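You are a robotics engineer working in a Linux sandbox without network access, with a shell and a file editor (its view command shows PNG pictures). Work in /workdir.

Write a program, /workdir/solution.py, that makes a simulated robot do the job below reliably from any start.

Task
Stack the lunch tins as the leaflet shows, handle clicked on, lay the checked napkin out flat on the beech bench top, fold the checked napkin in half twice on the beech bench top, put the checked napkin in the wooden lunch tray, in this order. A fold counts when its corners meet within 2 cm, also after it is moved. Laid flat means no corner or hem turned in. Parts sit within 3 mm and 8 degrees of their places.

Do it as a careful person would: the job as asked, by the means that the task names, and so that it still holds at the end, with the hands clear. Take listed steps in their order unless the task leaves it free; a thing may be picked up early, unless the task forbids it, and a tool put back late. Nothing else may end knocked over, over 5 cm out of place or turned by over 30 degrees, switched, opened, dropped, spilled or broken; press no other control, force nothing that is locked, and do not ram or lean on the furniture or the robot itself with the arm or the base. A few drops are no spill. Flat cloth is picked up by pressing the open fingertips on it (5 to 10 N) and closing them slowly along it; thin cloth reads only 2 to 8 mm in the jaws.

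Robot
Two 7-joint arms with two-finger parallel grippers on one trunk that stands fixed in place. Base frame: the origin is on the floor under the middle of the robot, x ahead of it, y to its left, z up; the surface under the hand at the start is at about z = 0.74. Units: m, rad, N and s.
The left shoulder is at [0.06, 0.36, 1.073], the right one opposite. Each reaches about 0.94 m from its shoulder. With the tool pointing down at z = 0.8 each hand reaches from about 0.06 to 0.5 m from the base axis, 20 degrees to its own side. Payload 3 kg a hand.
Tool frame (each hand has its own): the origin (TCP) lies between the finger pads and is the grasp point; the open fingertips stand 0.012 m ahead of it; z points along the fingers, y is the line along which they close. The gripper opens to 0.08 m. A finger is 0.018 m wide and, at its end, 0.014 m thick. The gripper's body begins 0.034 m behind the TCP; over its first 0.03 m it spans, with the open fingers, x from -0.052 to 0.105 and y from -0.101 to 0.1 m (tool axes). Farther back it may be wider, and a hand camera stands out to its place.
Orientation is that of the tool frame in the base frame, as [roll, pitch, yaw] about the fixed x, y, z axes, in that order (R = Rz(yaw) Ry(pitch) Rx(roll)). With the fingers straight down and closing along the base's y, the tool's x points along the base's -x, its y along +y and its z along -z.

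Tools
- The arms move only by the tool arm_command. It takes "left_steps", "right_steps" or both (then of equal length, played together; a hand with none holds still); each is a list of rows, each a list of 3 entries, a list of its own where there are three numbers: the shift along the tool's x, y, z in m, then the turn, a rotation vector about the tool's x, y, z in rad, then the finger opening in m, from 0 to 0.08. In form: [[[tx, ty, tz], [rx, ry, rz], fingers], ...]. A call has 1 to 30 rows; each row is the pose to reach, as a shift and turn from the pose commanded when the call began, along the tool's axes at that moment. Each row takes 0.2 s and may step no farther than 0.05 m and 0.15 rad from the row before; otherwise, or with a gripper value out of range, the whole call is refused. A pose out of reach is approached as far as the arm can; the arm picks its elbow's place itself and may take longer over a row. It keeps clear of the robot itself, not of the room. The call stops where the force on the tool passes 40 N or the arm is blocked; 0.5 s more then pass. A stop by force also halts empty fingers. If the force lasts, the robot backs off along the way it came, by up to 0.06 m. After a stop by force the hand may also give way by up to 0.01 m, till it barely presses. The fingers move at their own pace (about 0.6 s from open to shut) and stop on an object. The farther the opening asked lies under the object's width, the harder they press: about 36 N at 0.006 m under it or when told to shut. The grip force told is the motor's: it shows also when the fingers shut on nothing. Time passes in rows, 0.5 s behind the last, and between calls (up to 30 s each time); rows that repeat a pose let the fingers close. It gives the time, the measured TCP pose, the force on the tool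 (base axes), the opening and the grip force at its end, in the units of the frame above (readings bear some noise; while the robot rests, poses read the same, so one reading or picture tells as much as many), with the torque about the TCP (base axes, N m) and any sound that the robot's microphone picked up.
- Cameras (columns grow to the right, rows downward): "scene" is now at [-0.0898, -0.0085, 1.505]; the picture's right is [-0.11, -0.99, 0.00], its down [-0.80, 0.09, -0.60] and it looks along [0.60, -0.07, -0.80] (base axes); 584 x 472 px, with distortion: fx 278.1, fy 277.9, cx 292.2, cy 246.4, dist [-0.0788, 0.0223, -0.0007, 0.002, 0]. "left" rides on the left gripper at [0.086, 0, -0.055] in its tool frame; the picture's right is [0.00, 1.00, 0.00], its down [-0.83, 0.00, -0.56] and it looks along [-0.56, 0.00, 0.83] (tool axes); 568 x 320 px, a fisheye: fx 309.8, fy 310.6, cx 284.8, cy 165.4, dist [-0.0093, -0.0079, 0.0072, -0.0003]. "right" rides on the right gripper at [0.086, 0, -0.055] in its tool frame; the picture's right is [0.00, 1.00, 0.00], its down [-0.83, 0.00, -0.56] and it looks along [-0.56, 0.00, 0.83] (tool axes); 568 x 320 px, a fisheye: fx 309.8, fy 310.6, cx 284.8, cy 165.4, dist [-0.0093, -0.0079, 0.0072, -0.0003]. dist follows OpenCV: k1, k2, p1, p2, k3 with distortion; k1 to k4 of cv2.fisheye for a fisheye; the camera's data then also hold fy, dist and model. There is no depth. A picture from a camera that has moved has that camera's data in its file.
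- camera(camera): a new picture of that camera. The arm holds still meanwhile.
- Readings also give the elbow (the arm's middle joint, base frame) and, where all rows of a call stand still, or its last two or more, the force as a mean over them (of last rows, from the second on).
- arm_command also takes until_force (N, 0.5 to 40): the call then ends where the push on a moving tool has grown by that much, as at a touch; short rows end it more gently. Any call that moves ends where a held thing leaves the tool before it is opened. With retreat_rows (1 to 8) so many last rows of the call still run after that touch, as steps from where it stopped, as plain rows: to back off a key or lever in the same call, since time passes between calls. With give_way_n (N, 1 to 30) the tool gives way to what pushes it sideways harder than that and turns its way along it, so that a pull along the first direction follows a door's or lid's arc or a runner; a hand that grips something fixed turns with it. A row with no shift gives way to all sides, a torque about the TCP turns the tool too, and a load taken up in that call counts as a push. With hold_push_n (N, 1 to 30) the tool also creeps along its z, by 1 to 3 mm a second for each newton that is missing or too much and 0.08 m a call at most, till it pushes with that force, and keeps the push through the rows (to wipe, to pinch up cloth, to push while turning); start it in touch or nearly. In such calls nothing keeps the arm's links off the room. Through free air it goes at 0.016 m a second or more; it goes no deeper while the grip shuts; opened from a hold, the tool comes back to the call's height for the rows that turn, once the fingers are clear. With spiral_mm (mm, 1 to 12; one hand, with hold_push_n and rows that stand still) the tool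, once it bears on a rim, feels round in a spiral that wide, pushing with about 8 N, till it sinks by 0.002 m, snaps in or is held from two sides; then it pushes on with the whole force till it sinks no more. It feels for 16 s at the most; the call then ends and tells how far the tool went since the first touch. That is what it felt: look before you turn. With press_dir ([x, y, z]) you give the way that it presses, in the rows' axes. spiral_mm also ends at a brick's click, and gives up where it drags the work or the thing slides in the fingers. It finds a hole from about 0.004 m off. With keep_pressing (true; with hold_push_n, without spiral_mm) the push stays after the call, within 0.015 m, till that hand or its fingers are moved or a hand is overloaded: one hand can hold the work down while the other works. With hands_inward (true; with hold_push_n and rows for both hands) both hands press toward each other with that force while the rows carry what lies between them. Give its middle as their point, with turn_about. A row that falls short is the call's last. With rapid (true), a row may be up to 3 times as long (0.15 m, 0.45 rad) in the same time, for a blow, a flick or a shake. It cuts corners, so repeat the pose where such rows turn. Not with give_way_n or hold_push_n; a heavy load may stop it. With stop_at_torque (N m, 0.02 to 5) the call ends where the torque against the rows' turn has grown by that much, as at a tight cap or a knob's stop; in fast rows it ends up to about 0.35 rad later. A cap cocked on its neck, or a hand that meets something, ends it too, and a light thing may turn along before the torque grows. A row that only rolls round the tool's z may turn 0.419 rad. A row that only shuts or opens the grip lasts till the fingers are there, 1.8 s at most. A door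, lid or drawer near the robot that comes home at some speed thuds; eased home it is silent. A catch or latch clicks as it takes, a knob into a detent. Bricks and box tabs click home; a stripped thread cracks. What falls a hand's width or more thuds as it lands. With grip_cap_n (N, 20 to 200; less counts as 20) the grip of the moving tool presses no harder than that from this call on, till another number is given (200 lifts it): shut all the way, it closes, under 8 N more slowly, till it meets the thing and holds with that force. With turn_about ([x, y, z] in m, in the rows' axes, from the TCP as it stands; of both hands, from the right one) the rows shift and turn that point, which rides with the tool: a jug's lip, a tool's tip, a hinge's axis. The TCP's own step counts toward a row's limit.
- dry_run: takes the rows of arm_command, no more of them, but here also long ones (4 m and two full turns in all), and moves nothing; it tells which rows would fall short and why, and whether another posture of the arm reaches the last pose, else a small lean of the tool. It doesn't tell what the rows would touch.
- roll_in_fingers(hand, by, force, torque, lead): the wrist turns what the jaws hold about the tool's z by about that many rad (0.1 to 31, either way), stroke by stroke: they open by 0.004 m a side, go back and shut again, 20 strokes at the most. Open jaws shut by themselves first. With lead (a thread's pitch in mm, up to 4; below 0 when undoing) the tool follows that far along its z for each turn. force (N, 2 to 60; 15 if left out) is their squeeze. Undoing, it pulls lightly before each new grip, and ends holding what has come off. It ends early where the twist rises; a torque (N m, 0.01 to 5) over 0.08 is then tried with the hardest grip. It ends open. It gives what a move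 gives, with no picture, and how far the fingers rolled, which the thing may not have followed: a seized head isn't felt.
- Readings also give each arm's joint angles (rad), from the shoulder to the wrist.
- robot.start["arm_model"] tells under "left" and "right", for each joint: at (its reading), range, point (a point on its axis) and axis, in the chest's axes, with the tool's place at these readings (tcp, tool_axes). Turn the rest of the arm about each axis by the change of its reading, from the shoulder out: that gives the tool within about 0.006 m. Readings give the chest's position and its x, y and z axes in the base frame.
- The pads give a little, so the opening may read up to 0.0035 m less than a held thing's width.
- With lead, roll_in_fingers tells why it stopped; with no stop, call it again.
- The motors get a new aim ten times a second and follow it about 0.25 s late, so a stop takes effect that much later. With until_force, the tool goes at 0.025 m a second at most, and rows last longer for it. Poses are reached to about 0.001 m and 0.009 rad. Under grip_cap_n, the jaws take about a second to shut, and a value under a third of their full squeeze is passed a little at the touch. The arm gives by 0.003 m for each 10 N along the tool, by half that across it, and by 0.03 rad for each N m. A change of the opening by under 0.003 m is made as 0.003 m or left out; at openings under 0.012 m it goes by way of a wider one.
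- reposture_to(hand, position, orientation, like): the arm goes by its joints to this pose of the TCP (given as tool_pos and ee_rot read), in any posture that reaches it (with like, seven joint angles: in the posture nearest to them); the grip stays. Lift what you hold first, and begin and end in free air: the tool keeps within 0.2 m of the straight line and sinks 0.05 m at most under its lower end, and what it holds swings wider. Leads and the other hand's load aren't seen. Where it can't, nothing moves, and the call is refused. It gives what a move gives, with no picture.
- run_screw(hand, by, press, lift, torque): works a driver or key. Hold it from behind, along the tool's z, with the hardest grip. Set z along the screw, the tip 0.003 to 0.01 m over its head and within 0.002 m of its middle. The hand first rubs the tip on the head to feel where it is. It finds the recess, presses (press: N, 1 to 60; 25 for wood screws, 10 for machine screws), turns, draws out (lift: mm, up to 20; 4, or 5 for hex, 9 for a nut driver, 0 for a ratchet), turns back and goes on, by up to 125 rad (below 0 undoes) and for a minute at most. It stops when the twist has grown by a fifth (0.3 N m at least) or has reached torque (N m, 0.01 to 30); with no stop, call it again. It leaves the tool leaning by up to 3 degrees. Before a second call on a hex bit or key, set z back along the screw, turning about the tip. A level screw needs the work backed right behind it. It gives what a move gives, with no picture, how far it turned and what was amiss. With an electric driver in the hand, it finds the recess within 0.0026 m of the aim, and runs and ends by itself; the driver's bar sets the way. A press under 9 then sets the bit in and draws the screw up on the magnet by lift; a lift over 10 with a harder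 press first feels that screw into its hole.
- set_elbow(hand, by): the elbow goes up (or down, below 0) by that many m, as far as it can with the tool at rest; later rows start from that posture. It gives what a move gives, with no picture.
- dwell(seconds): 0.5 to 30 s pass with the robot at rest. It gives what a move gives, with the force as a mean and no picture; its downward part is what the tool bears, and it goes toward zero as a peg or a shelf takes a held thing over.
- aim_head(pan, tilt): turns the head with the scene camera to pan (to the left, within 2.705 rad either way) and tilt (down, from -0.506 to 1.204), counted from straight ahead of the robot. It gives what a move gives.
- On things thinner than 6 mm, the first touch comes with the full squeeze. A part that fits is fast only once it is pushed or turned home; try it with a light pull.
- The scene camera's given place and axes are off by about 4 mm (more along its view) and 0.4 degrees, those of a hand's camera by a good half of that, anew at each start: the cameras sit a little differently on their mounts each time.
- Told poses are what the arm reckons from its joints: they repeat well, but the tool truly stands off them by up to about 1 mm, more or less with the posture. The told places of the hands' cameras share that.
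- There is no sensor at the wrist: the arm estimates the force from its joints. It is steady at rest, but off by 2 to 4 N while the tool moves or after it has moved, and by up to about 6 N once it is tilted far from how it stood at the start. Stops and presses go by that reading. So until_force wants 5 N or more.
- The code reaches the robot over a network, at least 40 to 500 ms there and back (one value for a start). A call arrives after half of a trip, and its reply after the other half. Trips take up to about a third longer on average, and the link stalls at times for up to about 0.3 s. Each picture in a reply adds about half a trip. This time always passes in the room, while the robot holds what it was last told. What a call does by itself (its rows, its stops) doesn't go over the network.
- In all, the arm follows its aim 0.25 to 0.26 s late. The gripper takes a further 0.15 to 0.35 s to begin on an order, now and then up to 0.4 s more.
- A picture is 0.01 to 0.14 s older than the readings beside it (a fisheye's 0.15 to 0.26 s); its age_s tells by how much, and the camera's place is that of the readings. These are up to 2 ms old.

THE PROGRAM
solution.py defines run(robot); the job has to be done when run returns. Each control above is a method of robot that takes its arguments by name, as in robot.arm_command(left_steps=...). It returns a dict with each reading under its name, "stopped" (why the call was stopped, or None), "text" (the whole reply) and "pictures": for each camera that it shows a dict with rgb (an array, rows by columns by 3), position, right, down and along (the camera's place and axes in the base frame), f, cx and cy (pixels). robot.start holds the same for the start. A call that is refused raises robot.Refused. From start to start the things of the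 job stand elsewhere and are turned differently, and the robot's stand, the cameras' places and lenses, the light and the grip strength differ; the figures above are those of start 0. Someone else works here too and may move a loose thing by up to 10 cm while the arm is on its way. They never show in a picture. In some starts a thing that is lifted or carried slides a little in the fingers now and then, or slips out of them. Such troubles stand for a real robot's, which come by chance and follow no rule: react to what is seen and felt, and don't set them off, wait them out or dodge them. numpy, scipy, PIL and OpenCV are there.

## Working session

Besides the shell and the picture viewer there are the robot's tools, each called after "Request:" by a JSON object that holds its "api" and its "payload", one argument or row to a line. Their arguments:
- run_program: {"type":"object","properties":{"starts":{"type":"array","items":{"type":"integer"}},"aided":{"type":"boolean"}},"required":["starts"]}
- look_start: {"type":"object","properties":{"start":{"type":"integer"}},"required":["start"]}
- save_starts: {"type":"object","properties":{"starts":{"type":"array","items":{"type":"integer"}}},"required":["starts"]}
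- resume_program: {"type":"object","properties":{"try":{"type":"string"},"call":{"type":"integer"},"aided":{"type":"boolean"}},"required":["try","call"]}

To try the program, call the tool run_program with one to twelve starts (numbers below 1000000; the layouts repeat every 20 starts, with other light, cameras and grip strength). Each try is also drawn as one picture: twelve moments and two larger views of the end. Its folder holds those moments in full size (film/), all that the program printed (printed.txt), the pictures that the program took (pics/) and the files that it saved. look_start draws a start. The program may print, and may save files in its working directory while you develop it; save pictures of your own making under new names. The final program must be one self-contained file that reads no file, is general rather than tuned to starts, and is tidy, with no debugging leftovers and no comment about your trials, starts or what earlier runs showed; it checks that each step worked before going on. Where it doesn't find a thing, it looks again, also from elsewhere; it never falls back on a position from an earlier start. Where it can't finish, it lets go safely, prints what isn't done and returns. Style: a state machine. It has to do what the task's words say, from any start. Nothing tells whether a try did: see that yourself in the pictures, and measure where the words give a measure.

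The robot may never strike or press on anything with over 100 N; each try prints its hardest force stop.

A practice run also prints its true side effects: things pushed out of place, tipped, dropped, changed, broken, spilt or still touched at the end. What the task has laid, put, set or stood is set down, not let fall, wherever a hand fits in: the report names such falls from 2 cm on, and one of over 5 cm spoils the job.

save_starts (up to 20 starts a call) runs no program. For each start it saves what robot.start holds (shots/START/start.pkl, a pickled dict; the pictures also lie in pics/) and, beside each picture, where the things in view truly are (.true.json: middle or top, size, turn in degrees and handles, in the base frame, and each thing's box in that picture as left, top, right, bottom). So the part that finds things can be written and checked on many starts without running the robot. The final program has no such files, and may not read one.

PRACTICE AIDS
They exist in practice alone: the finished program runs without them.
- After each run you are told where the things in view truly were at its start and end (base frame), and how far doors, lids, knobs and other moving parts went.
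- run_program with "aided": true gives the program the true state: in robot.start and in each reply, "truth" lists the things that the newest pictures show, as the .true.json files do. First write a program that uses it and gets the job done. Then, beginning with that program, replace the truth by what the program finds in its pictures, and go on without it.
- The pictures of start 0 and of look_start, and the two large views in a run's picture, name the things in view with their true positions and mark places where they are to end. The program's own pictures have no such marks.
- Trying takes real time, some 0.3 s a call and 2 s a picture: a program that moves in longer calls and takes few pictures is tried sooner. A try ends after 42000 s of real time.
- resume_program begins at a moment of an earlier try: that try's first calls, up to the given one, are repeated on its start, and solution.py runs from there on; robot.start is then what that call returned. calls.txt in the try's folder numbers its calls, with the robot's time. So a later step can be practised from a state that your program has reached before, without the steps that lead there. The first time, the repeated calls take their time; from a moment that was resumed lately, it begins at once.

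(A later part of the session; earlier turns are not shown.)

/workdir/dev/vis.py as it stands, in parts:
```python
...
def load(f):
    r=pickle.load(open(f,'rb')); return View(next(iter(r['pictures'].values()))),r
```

```bash
cd /workdir; cat dev/lib0.py; cat dev/exp1.py; cat dev/vis.py; cat dev/m.py
```

```text
import numpy as np, cv2, pickle, json
from scipy.spatial.transform import Rotation as Rot

def rpy(v): return Rot.from_euler('xyz', v).as_matrix()
def rv(v): return Rot.from_rotvec(v).as_matrix()
def down(yaw=0.0, pitch=0.0, roll=0.0):
    return rv([0,0,yaw]) @ rv([0,-pitch,0]) @ rv([roll,0,0]) @ np.diag([-1.,1.,-1.])
CAM=np.array([0.086,0,-0.055]); CAMZ=np.array([-0.56,0,0.83]); CAMZ/=np.linalg.norm(CAMZ)

class Bot:
    def __init__(s, robot):
        s.r=robot; s.last=robot.start; s.n=0
        s.p={h:np.array(s.last[h+'_tool_pos']) for h in ('left','right')}
        s.R={h:rpy(s.last[h+'_ee_rot']) for h in ('left','right')}
        s.g={h:float(np.clip(s.last[h+'_gripper_width'],0,0.08)) for h in ('left','right')}
    def sync(s,h):
        s.p[h]=np.array(s.last[h+'_tool_pos']); s.R[h]=rpy(s.last[h+'_ee_rot'])
    def move(s, tg, step=0.04, rstep=0.13, hold=0, verbose=True, **kw):
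        n=1
        for h,(p,R,g) in tg.items():
            p=s.p[h] if p is None else np.array(p,float); R=s.R[h] if R is None else R; g=s.g[h] if g is None else g
            tg[h]=(p,R,g)
            n=max(n,int(np.ceil(np.linalg.norm(p-s.p[h])/step)),int(np.ceil(Rot.from_matrix(s.R[h].T@R).magnitude()/rstep)))
        path={}
        for h,(p,R,g) in tg.items():
            w=Rot.from_matrix(s.R[h].T@R).as_rotvec()
            path[h]=[(s.p[h]+(p-s.p[h])*k/n, s.R[h]@rv(w*k/n), g) for k in list(range(1,n+1))+[n]*hold]
        return s.play(path,verbose,**kw)
    def play(s,path,verbose=True,**kw):
        n=len(next(iter(path.values())))
        for i in range(0,n,30):
            a={}
            for h,rows in path.items():
                a[h+'_steps']=[[ (s.R[h].T@(p-s.p[h])).tolist(), Rot.from_matrix(s.R[h].T@R).as_rotvec().tolist(), float(g)] for p,R,g in rows[i:i+30]]
            s.last=s.r.arm_command(**a,**kw)
            for h,rows in path.items():
                s.p[h],s.R[h],s.g[h]=rows[i:i+30][-1]
                if verbose:
                    print('t=%.1f'%s.last['t'],h,'cmd',np.round(s.p[h],4),'got',s.last[h+'_tool_pos'],'rerr %.3f'%Rot.from_matrix(s.R[h].T@rpy(s.last[h+'_ee_rot'])).magnitude(),'F',s.last[h+'_wrist_force'],'w',s.last[h+'_gripper_width'],s.last[h+'_grip_force'],'stop',s.last['stopped'])
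                if s.last['stopped'] or 'hold_push_n' in kw or 'give_way_n' in kw: s.sync(h)
            if s.last['stopped']: break
        return s.last
    def go(s,h,p=None,R=None,g=None,**kw): return s.move({h:(p,R,g)},**kw)
    def look(s,h,target,dist,R):
        p=np.array(target)-R@(CAMZ*dist)-R@CAM
        s.go(h,p,R)
        return s.pic(h)
    def pic(s,c,name=None):
        r=s.r.camera(camera=c); s.shot=r; r['readings']={k:v for k,v in s.last.items() if k!='pictures'}
        pic=r['pictures'][c]
        if name:
            cv2.imwrite(name+'.png',pic['rgb'][...,::-1]); pickle.dump(r,open(name+'.pkl','wb'))
        return pic

TZ=0.74
def run(robot):
    b=Bot(robot); A=np.array
    T={t['name']:t for t in robot.start['truth']}
    bx,by=T['beech bench top']['top'][:2]
    tray=T['lunch tray']; brd=T['brown prep board']
    def corners(t):
        y=np.radians(t['yaw']); s=t['size'][0]/2
        return A([A(t.get('centre',t.get('top'))[:2])+rv([0,0,y])[:2,:2]@A(c)*s for c in [(1,1),(1,-1),(-1,-1),(-1,1)]])
    yl=corners(brd)[:,1].min(); yr=corners(tray)[:,1].max()+0.005
    yc=(yl+yr)/2; xc=bx-0.19
    V={(0.397,-0.402):0,(0.44,-0.491):1,(0.497,-0.469):2,(0.4,-0.443):3,(0.459,-0.387):4,(0.387,-0.536):5}[tuple(tray['top'][:2])]
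    print('V',V,xc,yc,yl-yr)
    cnt=[0]; st={}
    def snap(name,cam='scene'):
        b.pic(cam,'%02d%s'%(cnt[0],name)); cnt[0]+=1
        for t in b.shot.get('truth',[]):
            if 'napkin' in t['name']:
                st['c']=A(t['own_corners']); print('t=%.1f'%b.last['t'],name,t['own_corners'],t['lies_open'],t['top_z'])
        return st['c']
    def mv(tg,**k):
        k.setdefault('verbose',False); r=b.move(tg,**k)
        for h in tg:
            e=np.linalg.norm(A(r[h+'_tool_pos'])-b.p[h])
            if e>0.01 or r['stopped']: print('  short',h,round(e,3),r['stopped'])
    def path(tg,**k):
        r=b.play(tg,verbose=False,**k)
        if r['stopped']: print('  stop',r['stopped'])
    def yawfor(h,d):
        y=np.arctan2(d[1],d[0]); mid=np.radians(45 if h=='right' else -45)
        return (y-mid+np.pi/2)%np.pi-np.pi/2+mid
    def pinch(tg,g0=None):
        # tg: hand -> (corner index or None, point, inward dir, yaw or None)
        depth,g0,mode,along=[(.025,.04,'steps',0),(.025,.03,'few',0),(.025,.04,'cap',0),(.022,.03,'steps',1),(.03,.04,'fast',0),(.02,.025,'steps',0)][V]
        todo=dict(tg)
        for attempt in range(3):
            P={}
            for h,(i,xy,d,y) in todo.items():
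                if i is not None and attempt: xy=st['c'][i,:2]
                if y is None: y=yawfor(h,[-d[1],d[0]] if along else d)
                P[h]=(A(xy)+A(d)*depth*(1 if i is not None else 0.7),y)
            mv({h:((*xy,TZ+0.05),down(y),g0) for h,(xy,y) in P.items()})
            mv({h:((*xy,TZ+0.015),down(y),g0) for h,(xy,y) in P.items()},step=0.02)
            h0=list(P)[0]; t0=b.last['t']
            if cnt[0]<8: snap('pre',h0)
            gs={'steps':list(np.arange(g0-0.004,0.001,-0.004))+[0,0],'few':[0.022,0.014,0,0],'cap':[0,0,0],'fast':[0,0,0]}[mode]
            kw={'grip_cap_n':40} if mode=='cap' else {}
            r=b.play({h:[(b.p[h],b.R[h],g) for g in [g0]*3+gs] for h in P},verbose=False,hold_push_n=7,**kw)
            w0=[r[h+'_gripper_width'] for h in P]; dt=r['t']-t0
            mv({h:(b.p[h]+[0,0,0.03],None,0) for h in P},step=0.01)
            c=snap('pinched',h0)
            print('  PINCH',attempt,depth,g0,mode,along,'dt %.1f'%dt,w0,[b.last[h+'_gripper_width'] for h in P])
            for h in list(todo):
                if (c[:,2].max()>0.755 if todo[h][0] is None else c[todo[h][0],2]>0.755) and b.last[h+'_gripper_width']>0.0005: del todo[h]
            if not todo: return
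            depth,g0,mode,along=0.028+0.005*attempt,0.04,'steps',0
        raise SystemExit('no pinch')
    def unit(v): v=A(v,float); return v/np.linalg.norm(v)
    def line(h,pts,g=0,step=0.035,Rs=None):
        rows=[];p=b.p[h];R=b.R[h]
        for i,(q,n) in enumerate(pts):
            R2=R if Rs is None or Rs[i] is None else Rs[i]; w=Rot.from_matrix(R.T@R2).as_rotvec()
            for k in range(1,n+1): rows.append((p+(A(q)-p)*k/n,R@rv(w*k/n),g))
            p=A(q,float);R=R2
        return rows
    def release(hs,g=0.035,up=0.08):
        path({h:[(b.p[h],b.R[h],g)]*2+[(b.p[h]+[0,0,up*k/3],b.R[h],g) for k in (1,2,3)] for h in hs})
    def top(name):
        R=down(0,-0.45); 
        mv({'left':((xc-0.03,yc+0.42,1.08),down(),0.08),'right':(A([xc+0.0,yc,TZ])-R@(CAMZ*0.43)-R@CAM,R,0.08)},step=0.048)
        return snap(name,'right')
    c=A(T['checked napkin']['own_corners'])
    mv({'left':((xc,yc+0.35,1.05),down(-1.2),0.035),'right':((c[1,0],c[1,1]+0.016,0.85),down(np.pi/2),0.035)},step=0.048)
    pinch({'right':(1,c[1,:2],[0.28,0.96],None)})
    path({'right':line('right',[(b.p['right']+[0,0,0.04],2),((xc,yc+0.02,1.10),9),((xc,yc+0.10,1.25),5)])})
    c=snap('hang')
    path({'right':line('right',[((xc,yc-0.20,0.93),11),((xc,yc-0.27,0.88),3)])})
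    c=snap('laid')
    R=down(-np.pi/2,-0.2); mv({'left':(A([xc,yc+0.08,TZ])-R@(CAMZ*0.3)-R@CAM,R,0.08)},step=0.048)
    c=snap('tip','left')
    d=unit(b.p['right'][:2]-c[3,:2])
    pinch({'left':(3,c[3,:2],d,None)})
    s=1 if V<4 else -1
    H=0.208
    path({'left':line('left',[(b.p['left']+[0,0,0.04],2),((xc-s*0.14,yc+H,1.03),8)],Rs=[None,down(-np.pi/2)]),
          'right':line('right',[(b.p['right']+[0,0.01,0.01],2),((xc-s*0.14,yc-H,1.03),8)])})
    c=snap('diag')
    topi=0 if (c[0,0]-c[2,0])*s<0 else 2
    path({h:line(h,[((xc+s*0.07,yc+k*H,0.80),8),((xc+s*0.11,yc+k*(H-0.02),0.79),2)]) for h,k in (('left',1),('right',-1))})
    c=snap('tri')
    mover='left' if topi==0 else 'right'; keeper='right' if mover=='left' else 'left'
    print('top',topi,mover)
    release([mover])
    R=down(0,-0.3); mv({mover:(A([*c[topi,:2],TZ])-R@(CAMZ*0.27)-R@CAM,R,0.08)},step=0.048)
    c=snap('apex',mover)
    d=unit(unit(c[1,:2]-c[topi,:2])+unit(c[3,:2]-c[topi,:2]))
    ya=np.arctan2(d[1],d[0]) if s>0 else yawfor(mover,d)
    pinch({mover:(topi,c[topi,:2],d,ya)})
    W=0.156
    Rs={'left':down(-np.pi/2+s*np.pi/4),'right':down(np.pi/2-s*np.pi/4)}
    if s<0 and abs(ya)<1: Rs[mover]=down(np.pi/4 if mover=='left' else -np.pi/4)
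    path({h:line(h,[(b.p[h]+[0,0,0.04],2),((xc+s*0.18,yc+k*W,1.08),14)],Rs=[None,Rs[h]]) for h,k in (('left',1),('right',-1))})
    c=snap('edge')
    path({h:line(h,[((xc-s*0.10,yc+k*W,0.785),11),((xc-s*0.14,yc+k*W,0.757),3)]) for h,k in (('left',1),('right',-1))})
    c=snap('down')
    release(['left','right'])
    c=top('flat')
    # fold 1: near corners go to the far corners
    o=np.argsort(c[:,0]); near=sorted(o[:2],key=lambda i:-c[i,1]); far=sorted(o[2:],key=lambda i:-c[i,1])
    tg={};end={}
    for j,h in enumerate(('left','right')):
        u=unit(c[far[j],:2]-c[near[j],:2]); v=unit(c[near[1-j],:2]-c[near[j],:2])
        if V%3==0: tg[h]=(near[j],c[near[j],:2],unit(u+v),np.arctan2(*(u+v)[::-1]))
        else: tg[h]=(near[j],c[near[j],:2],unit(u+v),np.arctan2(*v[::-1]))
        end[h]=c[far[j],:2]+0.017*(v-u)
    mv({h:((*xy,0.9),down(y),0.035) for h,(i,xy,d,y) in tg.items()},step=0.048)
    pinch(tg)
    rows={}
    for h in tg:
        p0=b.p[h].copy(); p1=A([*end[h],TZ+0.02]); L=np.linalg.norm(p1-p0); n=16
        rows[h]=[]
        for k in range(1,n+1):
            a=np.pi*k/n; f=(1-np.cos(a))/2
            R=b.R[h]
            if V%3==0: R=rv([0,0,(-1 if h=='left' else 1)*np.pi/2*k/n])@R
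            if V%3==2: R=rv([0,0.5*k/n,0])@R
            rows[h].append((p0+(p1-p0)*f+[0,0,0.38*L*np.sin(a)],R,0))
    path(rows)
    c=snap('fold1held')
    release(['left','right'])
    c=top('fold1')
    # fold 2
    rc=[near[1],far[1]]; lc=[near[0],far[0]]
    u=unit(c[far[0],:2]-c[far[1],:2]); v=A([-u[1],u[0]])
    a0=c[rc,:2].mean(0)+v*0.072; a1=c[lc,:2].mean(0)+v*0.072-u*0.017
    mv({'right':((*a0,0.9),down(),0.035)},step=0.048)
    pinch({'right':(None,a0,u,np.arctan2(-v[1],-v[0]))})
    p0=b.p['right'].copy(); p1=A([*a1,TZ+0.024]); L=np.linalg.norm(p1-p0); n=16
    path({'right':[(p0+(p1-p0)*(1-np.cos(np.pi*k/n))/2+[0,0,0.38*L*np.sin(np.pi*k/n)],rv([-(0.5 if V%2 else 0)*k/n,0,0])@b.R['right'],0) for k in range(1,n+1)]})
    c=snap('fold2held')
    release(['right'])
    c=top('fold2')
import numpy as np, cv2, pickle, json, glob
class View:
    def __init__(s,pic):
        s.rgb=np.asarray(pic['rgb']); s.pos=np.array(pic['position'],float)
        U,_,Vt=np.linalg.svd(np.array([pic['right'],pic['down'],pic['along']],float)); s.axes=U@Vt
        s.f=np.array([pic['f'],pic.get('fy',pic['f'])]); s.c=np.array([pic['cx'],pic['cy']]); s.k=np.array(pic['dist'],float); s.fish=pic['model']=='fisheye'
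    def project(s,P):
        q=(np.asarray(P,float)-s.pos)@s.axes.T; k=s.k
        if s.fish:
            r=np.hypot(q[...,0],q[...,1])+1e-12; t=np.arctan2(r,q[...,2]); t2=t*t
            xy=q[...,:2]*(t*(1+t2*(k[0]+t2*(k[1]+t2*(k[2]+t2*k[3]))))/r)[...,None]
        else:
            z=np.maximum(q[...,2],1e-3); x=q[...,0]/z; y=q[...,1]/z; r2=x*x+y*y; g=1+r2*(k[0]+r2*(k[1]+r2*k[4]))
            xy=np.stack([x*g+2*k[2]*x*y+k[3]*(r2+2*x*x),y*g+k[2]*(r2+2*y*y)+2*k[3]*x*y],-1)
        return xy*s.f+s.c
    def ortho(s,centre,half,z,res=0.001):
        n=int(half/res); a=(n-np.arange(2*n+1))*res
        X,Y=np.meshgrid(centre[0]+a,centre[1]+a,indexing='ij')
        uv=s.project(np.stack([X,Y,np.full_like(X,z)],-1)).astype(np.float32)
        return cv2.remap(s.rgb,uv[...,0],uv[...,1],cv2.INTER_LINEAR)
def load(f):
    r=pickle.load(open(f,'rb')); return View(next(iter(r['pictures'].values()))),r
import sys, cv2, numpy as np
# usage: m.py out cols scale [r] files...
out=sys.argv[1]; cols=int(sys.argv[2]); sc=float(sys.argv[3]); fs=sys.argv[4:]
rot=False
if fs[0]=='r': rot=True; fs=fs[1:]
ims=[]
for f in fs:
    im=cv2.imread(f)
    if rot and im.shape[0]==320: im=im[::-1,::-1].copy()
    im=cv2.resize(im,None,fx=sc,fy=sc,interpolation=cv2.INTER_CUBIC if sc>1 else cv2.INTER_AREA)
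    cv2.putText(im,f.split('/')[-1][:-4],(3,14),0,0.45,(0,255,0),1); ims.append(im)
H=max(i.shape[0] for i in ims); W=max(i.shape[1] for i in ims)
ims=[cv2.copyMakeBorder(i,0,H-i.shape[0],0,W-i.shape[1],0) for i in ims]
while len(ims)%cols: ims.append(np.zeros_like(ims[0]))
cv2.imwrite(out,np.vstack([np.hstack(ims[i:i+cols]) for i in range(0,len(ims),cols)]))
```

View /workdir/start0/pics/000_scene.png

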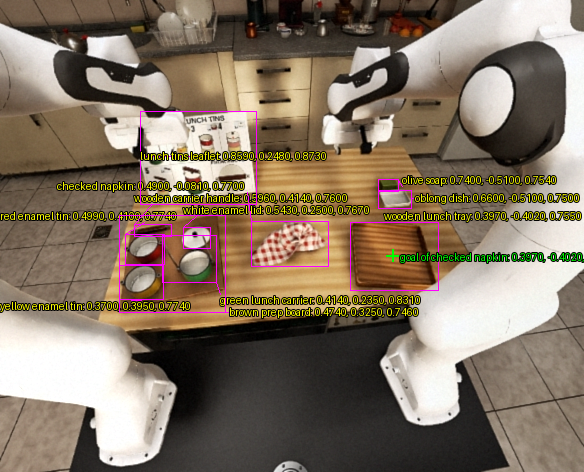

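```bash
cd /workdir; ls runs/007_start7 runs/007_start7/film | head -80; cat runs/007_start7/printed.txt; python3 -c "
import json
for t in json.load(open('shots/0/pics/000_scene.true.json')): print(t)
" 2>/dev/null || (ls shots/0/pics; cat shots/0/pics/*scene*.true.json | head -c 5000)
```

```text
runs/007_start7:
00pre.pkl
00pre.png
01pinched.pkl
01pinched.png
02pre.pkl
02pre.png
03pinched.pkl
03pinched.png
04hang.pkl
04hang.png
05laid.pkl
05laid.png
06tip.pkl
06tip.png
07pre.pkl
07pre.png
08pinched.pkl
08pinched.png
09pinched.pkl
09pinched.png
10diag.pkl
10diag.png
11tri.pkl
11tri.png
12apex.pkl
12apex.png
13pinched.pkl
13pinched.png
14edge.pkl
14edge.png
15down.pkl
15down.png
16flat.pkl
16flat.png
17pinched.pkl
17pinched.png
18fold1held.pkl
18fold1held.png
19fold1.pkl
19fold1.png
20pinched.pkl
20pinched.png
21fold2held.pkl
21fold2held.png
22fold2.pkl
22fold2.png
calls.txt
film
film.png
pics
printed.txt
solution.py

runs/007_start7/film:
00_0s.png
01_11s.png
02_28s.png
03_37s.png
04_58s.png
05_66s.png
06_77s.png
07_83s.png
08_93s.png
09_109s.png
10_122s.png
11_133s.png
V 1 0.49000000000000005 -0.13911917173821783 0.42269577579517176
t=5.6 pre [[0.574, -0.149, 0.741], [0.527, -0.256, 0.741], [0.605, -0.136, 0.785], [0.466, 0.006, 0.768]] 0.21 0.817
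t=10.5 pinched [[0.575, -0.149, 0.741], [0.531, -0.259, 0.741], [0.601, -0.135, 0.784], [0.466, 0.007, 0.767]] 0.2 0.815
  PINCH 0 0.025 0.03 few 0 dt 3.4 [0.0] [0.0]
t=13.2 pre [[0.575, -0.149, 0.741], [0.531, -0.258, 0.741], [0.604, -0.135, 0.787], [0.466, 0.007, 0.767]] 0.2 0.813
t=23.7 pinched [[0.578, -0.148, 0.741], [0.532, -0.254, 0.782], [0.602, -0.131, 0.789], [0.465, 0.008, 0.767]] 0.19 0.815
  PINCH 1 0.028 0.04 steps 0 dt 9.0 [0.0022] [0.0022]
t=27.9 hang [[0.581, -0.041, 0.975], [0.485, -0.06, 1.248], [0.53, -0.055, 0.96], [0.427, 0.069, 0.847]] 0.18 1.26
t=31.6 laid [[0.549, -0.275, 0.741], [0.483, -0.432, 0.879], [0.506, -0.197, 0.741], [0.408, -0.097, 0.757]] 0.32 0.891
t=33.8 tip [[0.549, -0.275, 0.741], [0.483, -0.431, 0.879], [0.506, -0.197, 0.741], [0.408, -0.097, 0.757]] 0.32 0.891
t=37.1 pre [[0.549, -0.275, 0.741], [0.483, -0.431, 0.879], [0.506, -0.197, 0.741], [0.408, -0.097, 0.757]] 0.32 0.891
  short left 0.0 stopped in row 4 (left hand): the held thing left the tool; the commanded pose is now the measured one
t=46.0 pinched [[0.549, -0.275, 0.741], [0.483, -0.431, 0.879], [0.506, -0.197, 0.741], [0.405, -0.097, 0.756]] 0.32 0.891
  PINCH 0 0.025 0.03 few 0 dt 7.6 [0.0077] [0.0]
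t=59.4 pinched [[0.549, -0.275, 0.741], [0.483, -0.431, 0.879], [0.508, -0.195, 0.741], [0.412, -0.103, 0.787]] 0.33 0.891
  PINCH 1 0.028 0.04 steps 0 dt 9.1 [0.0017] [0.0017]
t=62.4 diag [[0.385, -0.15, 0.799], [0.343, -0.367, 1.017], [0.331, -0.138, 0.785], [0.363, 0.087, 1.03]] 0.24 1.034
t=65.4 tri [[0.426, -0.146, 0.741], [0.593, -0.348, 0.777], [0.357, -0.15, 0.741], [0.613, 0.068, 0.788]] 0.51 0.797
top 2 right
t=70.8 apex [[0.426, -0.146, 0.741], [0.612, -0.359, 0.741], [0.357, -0.15, 0.741], [0.613, 0.068, 0.789]] 0.54 0.789
t=78.4 pinched [[0.426, -0.146, 0.742], [0.608, -0.36, 0.741], [0.359, -0.15, 0.781], [0.612, 0.068, 0.789]] 0.5 0.789
  PINCH 0 0.025 0.03 few 0 dt 2.7 [0.0019] [0.0019]
t=82.6 edge [[0.614, -0.008, 0.741], [0.686, -0.307, 0.755], [0.657, -0.307, 1.076], [0.663, 0.043, 1.071]] 0.14 1.076
t=86.4 down [[0.604, 0.032, 0.741], [0.684, -0.307, 0.741], [0.337, -0.309, 0.755], [0.336, 0.04, 0.755]] 0.89 0.761
t=92.9 flat [[0.604, 0.033, 0.741], [0.685, -0.307, 0.741], [0.335, -0.31, 0.747], [0.326, 0.036, 0.755]] 0.92 0.761
  short left 0.0 stopped in row 2 (left hand): the force on the tool passed its limit at 70 N (the readings are from after the stop); the commanded pose is now the measured one
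  short right 0.0 stopped in row 2 (left hand): the force on the tool passed its limit at 70 N (the readings are from after the stop); the commanded pose is now the measured one
t=104.5 pinched [[0.603, 0.035, 0.741], [0.67, -0.308, 0.741], [0.352, -0.306, 0.768], [0.343, 0.034, 0.776]] 0.9 0.785
  PINCH 0 0.025 0.03 few 0 dt 3.1 [0.0019, 0.0022] [0.0019, 0.0022]
t=108.8 fold1held [[0.612, 0.039, 0.741], [0.668, -0.308, 0.741], [0.668, -0.303, 0.744], [0.587, 0.032, 0.751]] 0.44 0.76
t=114.7 fold1 [[0.613, 0.038, 0.741], [0.668, -0.307, 0.741], [0.653, -0.303, 0.747], [0.575, 0.018, 0.764]] 0.44 0.765
t=123.8 pinched [[0.612, 0.034, 0.741], [0.667, -0.313, 0.741], [0.644, -0.311, 0.755], [0.568, 0.012, 0.759]] 0.44 0.78
  PINCH 0 0.025 0.03 few 0 dt 3.0 [0.0058] [0.0019]
  stop stopped in row 16 (right hand): the arm was blocked; the commanded pose is now the measured one
t=128.0 fold2held [[0.613, 0.033, 0.741], [0.657, -0.139, 0.743], [0.532, -0.022, 0.742], [0.57, 0.015, 0.75]] 0.26 0.782
t=132.2 fold2 [[0.613, 0.033, 0.741], [0.658, -0.139, 0.742], [0.532, -0.021, 0.742], [0.57, 0.015, 0.752]] 0.26 0.781
time_s
things
```

```bash
cd /workdir; python3 dev/m.py dev/a.png 3 0.9 r runs/007_start7/{00pre,01pinched,03pinched,06tip,07pre,12apex,16flat,19fold1,22fold2}.png
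```

```text
(no output)
```

View /workdir/dev/a.png

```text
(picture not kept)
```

```bash
cd /workdir; python3 -c "
import json
d=json.load(open('shots/0/pics/000_scene.true.json'))
for t in d['things']: print(t)
"
```

```text
{'name': 'green lunch carrier', 'centre': [0.414, 0.235, 0.831], 'size': [0.12, 0.096, 0.158], 'yaw': -83.0, 'tilt': 0, 'foot_top_z': [0.752, 0.909], 'box': [162, 235, 216, 282]}
{'name': 'yellow enamel tin', 'centre': [0.37, 0.395, 0.774], 'size': [0.126, 0.096, 0.045], 'yaw': -83.0, 'tilt': 0, 'foot_top_z': [0.752, 0.797], 'box': [119, 265, 163, 299]}
{'name': 'red enamel tin', 'centre': [0.499, 0.41, 0.774], 'size': [0.126, 0.096, 0.045], 'yaw': -83.0, 'tilt': 0, 'foot_top_z': [0.752, 0.797], 'box': [125, 234, 164, 264]}
{'name': 'white enamel lid', 'centre': [0.543, 0.25, 0.767], 'size': [0.096, 0.096, 0.03], 'yaw': -83.0, 'tilt': 0, 'foot_top_z': [0.752, 0.782], 'box': [183, 227, 210, 248]}
{'name': 'wooden carrier handle', 'centre': [0.596, 0.414, 0.76], 'size': [0.126, 0.018, 0.016], 'yaw': -83.0, 'tilt': 0, 'foot_top_z': [0.752, 0.768], 'box': [134, 224, 171, 236]}
{'name': 'checked napkin', 'centre': [0.49, -0.081, 0.77], 'corners': [[0.52, -0.178, 0.742], [0.459, 0.054, 0.741], [0.409, 0.054, 0.752], [0.477, -0.206, 0.741]], 'top_z': 0.825, 'own_corners': [[0.524, -0.099, 0.741], [0.477, -0.206, 0.741], [0.551, -0.085, 0.786], [0.416, 0.056, 0.768]], 'lies_open': 0.2, 'box': [251, 221, 328, 266]}
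{'name': 'beech bench top', 'top': [0.63, -0.08, 0.74], 'size': [1.21, 0.79], 'yaw': -90.0}
{'name': 'lunch tray', 'top': [0.397, -0.402, 0.745], 'size': [0.24, 0.24], 'yaw': -100.0}
{'name': 'brown prep board', 'centre': [0.474, 0.325, 0.746], 'size': [0.32, 0.32, 0.012], 'yaw': -83.0, 'tilt': 0, 'foot_top_z': [0.74, 0.752], 'box': [119, 215, 225, 312]}
{'name': 'lunch tins leaflet', 'centre': [0.859, 0.248, 0.873], 'size': [0.42, 0.193, 0.265], 'yaw': -88.0, 'tilt': 0, 'foot_top_z': [0.74, 1.005], 'box': [140, 111, 256, 204]}
{'name': 'oblong dish', 'centre': [0.66, -0.51, 0.75], 'size': [0.11, 0.08, 0.02], 'yaw': -90.0, 'tilt': 0, 'foot_top_z': [0.74, 0.76], 'box': [378, 190, 411, 208]}
{'name': 'olive soap', 'centre': [0.74, -0.51, 0.754], 'size': [0.066, 0.042, 0.028], 'yaw': -90.0, 'tilt': 0, 'foot_top_z': [0.74, 0.768], 'box': [378, 179, 398, 191]}
{'name': 'wooden lunch tray', 'centre': [0.397, -0.402, 0.755], 'size': [0.25, 0.25, 0.03], 'yaw': -100.0, 'tilt': 0, 'foot_top_z': [0.74, 0.77], 'box': [350, 222, 438, 290]}
```

```bash
cd /workdir; cat > dev/layouts.py <<'E'
import json,glob,numpy as np,cv2
def things(s):
    T={}
    for f in sorted(glob.glob(f'/workdir/shots/{s}/pics/*.true.json')):
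        for t in json.load(open(f))['things']: T.setdefault(t['name'],t)
    return T
def rect(t):
    c=np.array(t.get('centre',t.get('top'))[:2]); y=np.radians(t['yaw']); R=np.array([[np.cos(y),-np.sin(y)],[np.sin(y),np.cos(y)]])
    return np.array([c+R@(np.array(k)*t['size'][:2]/2) for k in [(1,1),(1,-1),(-1,-1),(-1,1)]])
if __name__=='__main__':
    ims=[]
    for s in range(20):
        T=things(s); im=np.full((250,340,3),255,np.uint8)
        px=lambda P:np.int32(np.stack([(0.65-np.array(P)[...,1])*230,(1.17-np.array(P)[...,0])*230],-1))
        for n,t in T.items():
            if 'napkin' in n: cv2.polylines(im,[px(np.array(t['corners'])[:,:2])],True,(0,0,255)); continue
            cv2.polylines(im,[px(rect(t))],True,(0,0,0))
        bx,by=T['beech bench top']['top'][:2]
        cv2.polylines(im,[px(rect(dict(centre=[0.545,by-0.085],yaw=0,size=np.array([.35,.35]))))],True,(0,160,0))
        for y in (.36,-.36):
            for r in (.35,.79): cv2.circle(im,tuple(px([.06,y]).tolist()),int(r*230),(255,180,100))
        cv2.putText(im,str(s),(3,14),0,.5,(0,0,0)); ims.append(im)
        L=rect(T['lunch tins leaflet']); B=rect(T['brown prep board']); tr=T['wooden lunch tray']; c=T['green lunch carrier']
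        print(s,bx,by,'leaflet minx %.2f miny-by %.2f'%(L[:,0].min(),L[:,1].min()-by),'board miny-by %.3f'%(B[:,1].min()-by),'carrier %.2f %.2f'%(c['centre'][0],c['centre'][1]-by),c['yaw'],'tray %.2f %.2f'%(tr['centre'][0],tr['centre'][1]-by),tr['yaw'],'maxy %.2f'%(rect(tr)[:,1].max()-by))
    cv2.imwrite('/workdir/dev/a.png',np.vstack([np.hstack(ims[i:i+5]) for i in range(0,20,5)]))
E
python3 dev/layouts.py
```

```text
0 0.63 -0.08 leaflet minx 0.76 miny-by 0.11 board miny-by 0.227 carrier 0.41 0.32 -83.0 tray 0.40 -0.32 -100.0 maxy -0.18Traceback (most recent call last):
  File "/workdir/dev/layouts.py", line 23, in <module>
    L=rect(T['lunch tins leaflet']); B=rect(T['brown prep board']); tr=T['wooden lunch tray']; c=T['green lunch carrier']
           ~^^^^^^^^^^^^^^^^^^^^^^
KeyError: 'lunch tins leaflet'
```

View /workdir/dev/a.png

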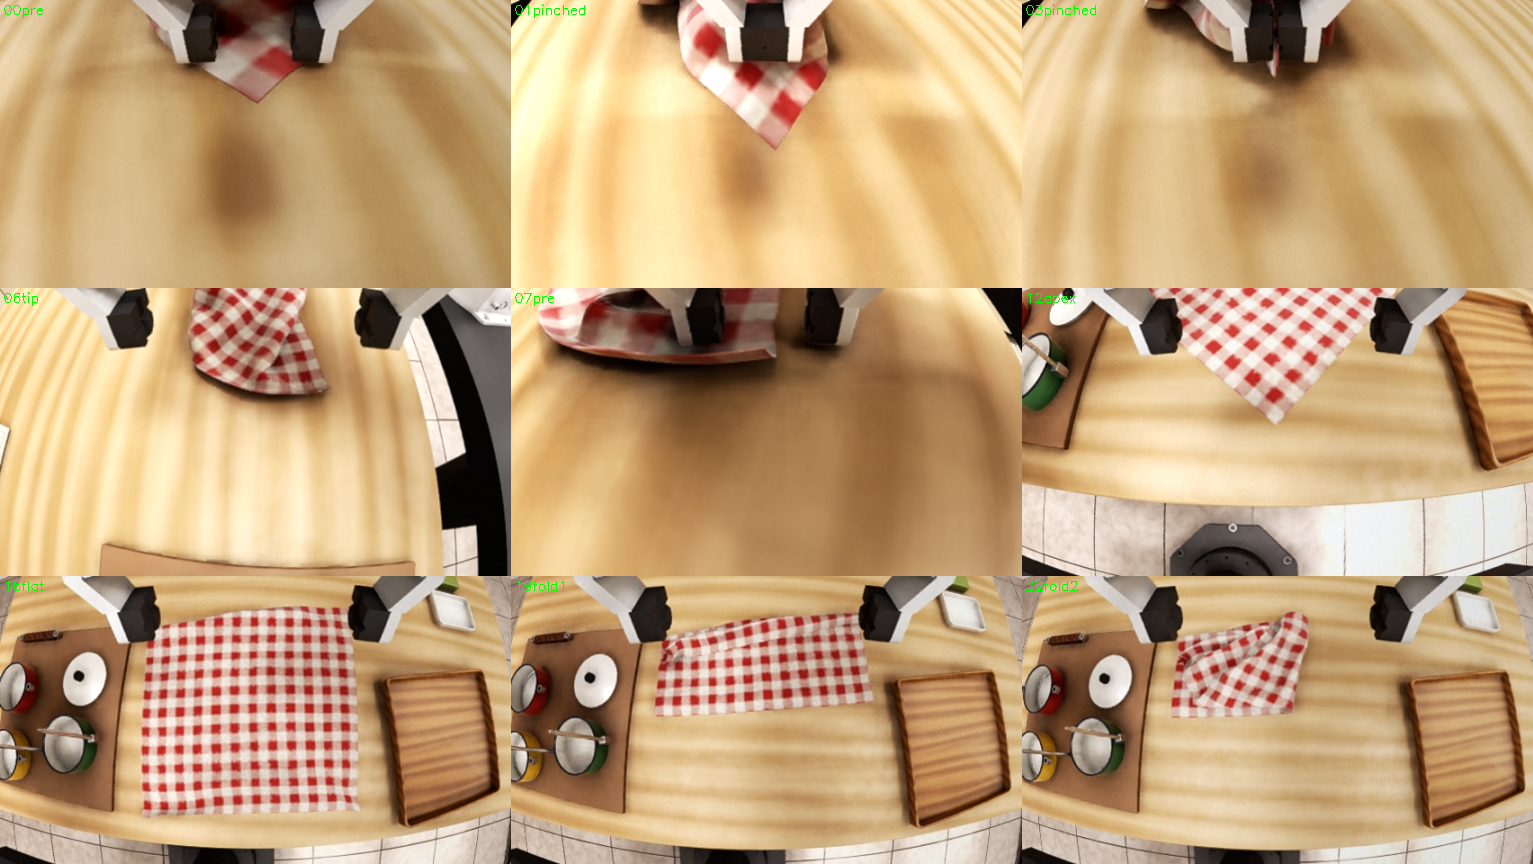

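```bash
cd /workdir; python3 - <<'E'
s=open('dev/layouts.py').read()
s=s.replace("L=rect(T['lunch tins leaflet']); B","L=rect(T['lunch tins leaflet']) if 'lunch tins leaflet' in T else np.zeros((1,2)); B")
s=s.replace("c=T['green lunch carrier']","c=T.get('green lunch carrier',dict(centre=[0,0],yaw=0))")
open('dev/layouts.py','w').write(s)
E
python3 dev/layouts.py
```

```text
0 0.63 -0.08 leaflet minx 0.76 miny-by 0.11 board miny-by 0.227 carrier 0.41 0.32 -83.0 tray 0.40 -0.32 -100.0 maxy -0.18
1 0.68 -0.03 leaflet minx 0.00 miny-by 0.03 board miny-by 0.208 carrier 0.41 0.29 -91.0 tray 0.46 -0.28 -91.0 maxy -0.15
2 0.73 -0.13 leaflet minx 0.74 miny-by 0.12 board miny-by 0.229 carrier 0.47 0.31 -91.0 tray 0.52 -0.25 -73.0 maxy -0.09
3 0.68 -0.03 leaflet minx 0.78 miny-by 0.04 board miny-by 0.190 carrier 0.41 0.31 -100.0 tray 0.46 -0.36 -98.0 maxy -0.22
4 0.68 -0.13 leaflet minx 0.77 miny-by 0.13 board miny-by 0.210 carrier 0.42 0.29 -90.0 tray 0.46 -0.27 -103.0 maxy -0.12
5 0.68 -0.08 leaflet minx 0.00 miny-by 0.08 board miny-by 0.211 carrier 0.43 0.29 -89.0 tray 0.48 -0.28 -80.0 maxy -0.14
6 0.68 0.02 leaflet minx 0.00 miny-by -0.02 board miny-by 0.200 carrier 0.41 0.30 -96.0 tray 0.46 -0.28 -106.0 maxy -0.12
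7 0.68 -0.13 leaflet minx 0.85 miny-by 0.07 board miny-by 0.202 carrier 0.42 0.30 -94.0 tray 0.44 -0.36 -82.0 maxy -0.22
8 0.73 -0.13 leaflet minx 0.00 miny-by 0.13 board miny-by 0.221 carrier 0.48 0.32 -96.0 tray 0.50 -0.34 -92.0 maxy -0.21
9 0.73 -0.13 leaflet minx 0.80 miny-by 0.13 board miny-by 0.193 carrier 0.50 0.29 -74.0 tray 0.51 -0.27 -96.0 maxy -0.13
10 0.58 -0.03 leaflet minx 0.64 miny-by 0.12 board miny-by 0.226 carrier 0.34 0.31 -87.0 tray 0.36 -0.31 -98.0 maxy -0.17
11 0.63 -0.08 leaflet minx 0.64 miny-by 0.10 board miny-by 0.244 carrier 0.38 0.33 -92.0 tray 0.44 -0.32 -75.0 maxy -0.17
12 0.73 -0.08 leaflet minx 0.75 miny-by 0.16 board miny-by 0.247 carrier 0.49 0.33 -89.0 tray 0.53 -0.27 -64.0 maxy -0.10
13 0.63 -0.08 leaflet minx 0.70 miny-by 0.15 board miny-by 0.250 carrier 0.37 0.34 -93.0 tray 0.40 -0.36 -86.0 maxy -0.23
14 0.68 -0.03 leaflet minx 0.79 miny-by 0.03 board miny-by 0.210 carrier 0.42 0.29 -90.0 tray 0.46 -0.36 -98.0 maxy -0.22
15 0.63 0.02 leaflet minx 0.69 miny-by 0.13 board miny-by 0.227 carrier 0.38 0.31 -92.0 tray 0.43 -0.28 -76.0 maxy -0.13
16 0.73 -0.13 leaflet minx 0.84 miny-by 0.02 board miny-by 0.213 carrier 0.47 0.29 -89.0 tray 0.52 -0.26 -66.0 maxy -0.09
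17 0.73 -0.08 leaflet minx 0.84 miny-by 0.14 board miny-by 0.210 carrier 0.47 0.29 -90.0 tray 0.52 -0.26 -65.0 maxy -0.10
18 0.63 -0.18 leaflet minx 0.77 miny-by 0.14 board miny-by 0.200 carrier 0.38 0.31 -99.0 tray 0.39 -0.36 -95.0 maxy -0.22
19 0.68 -0.03 leaflet minx 0.84 miny-by 0.08 board miny-by 0.204 carrier 0.45 0.30 -77.0 tray 0.47 -0.31 -109.0 maxy -0.15
```

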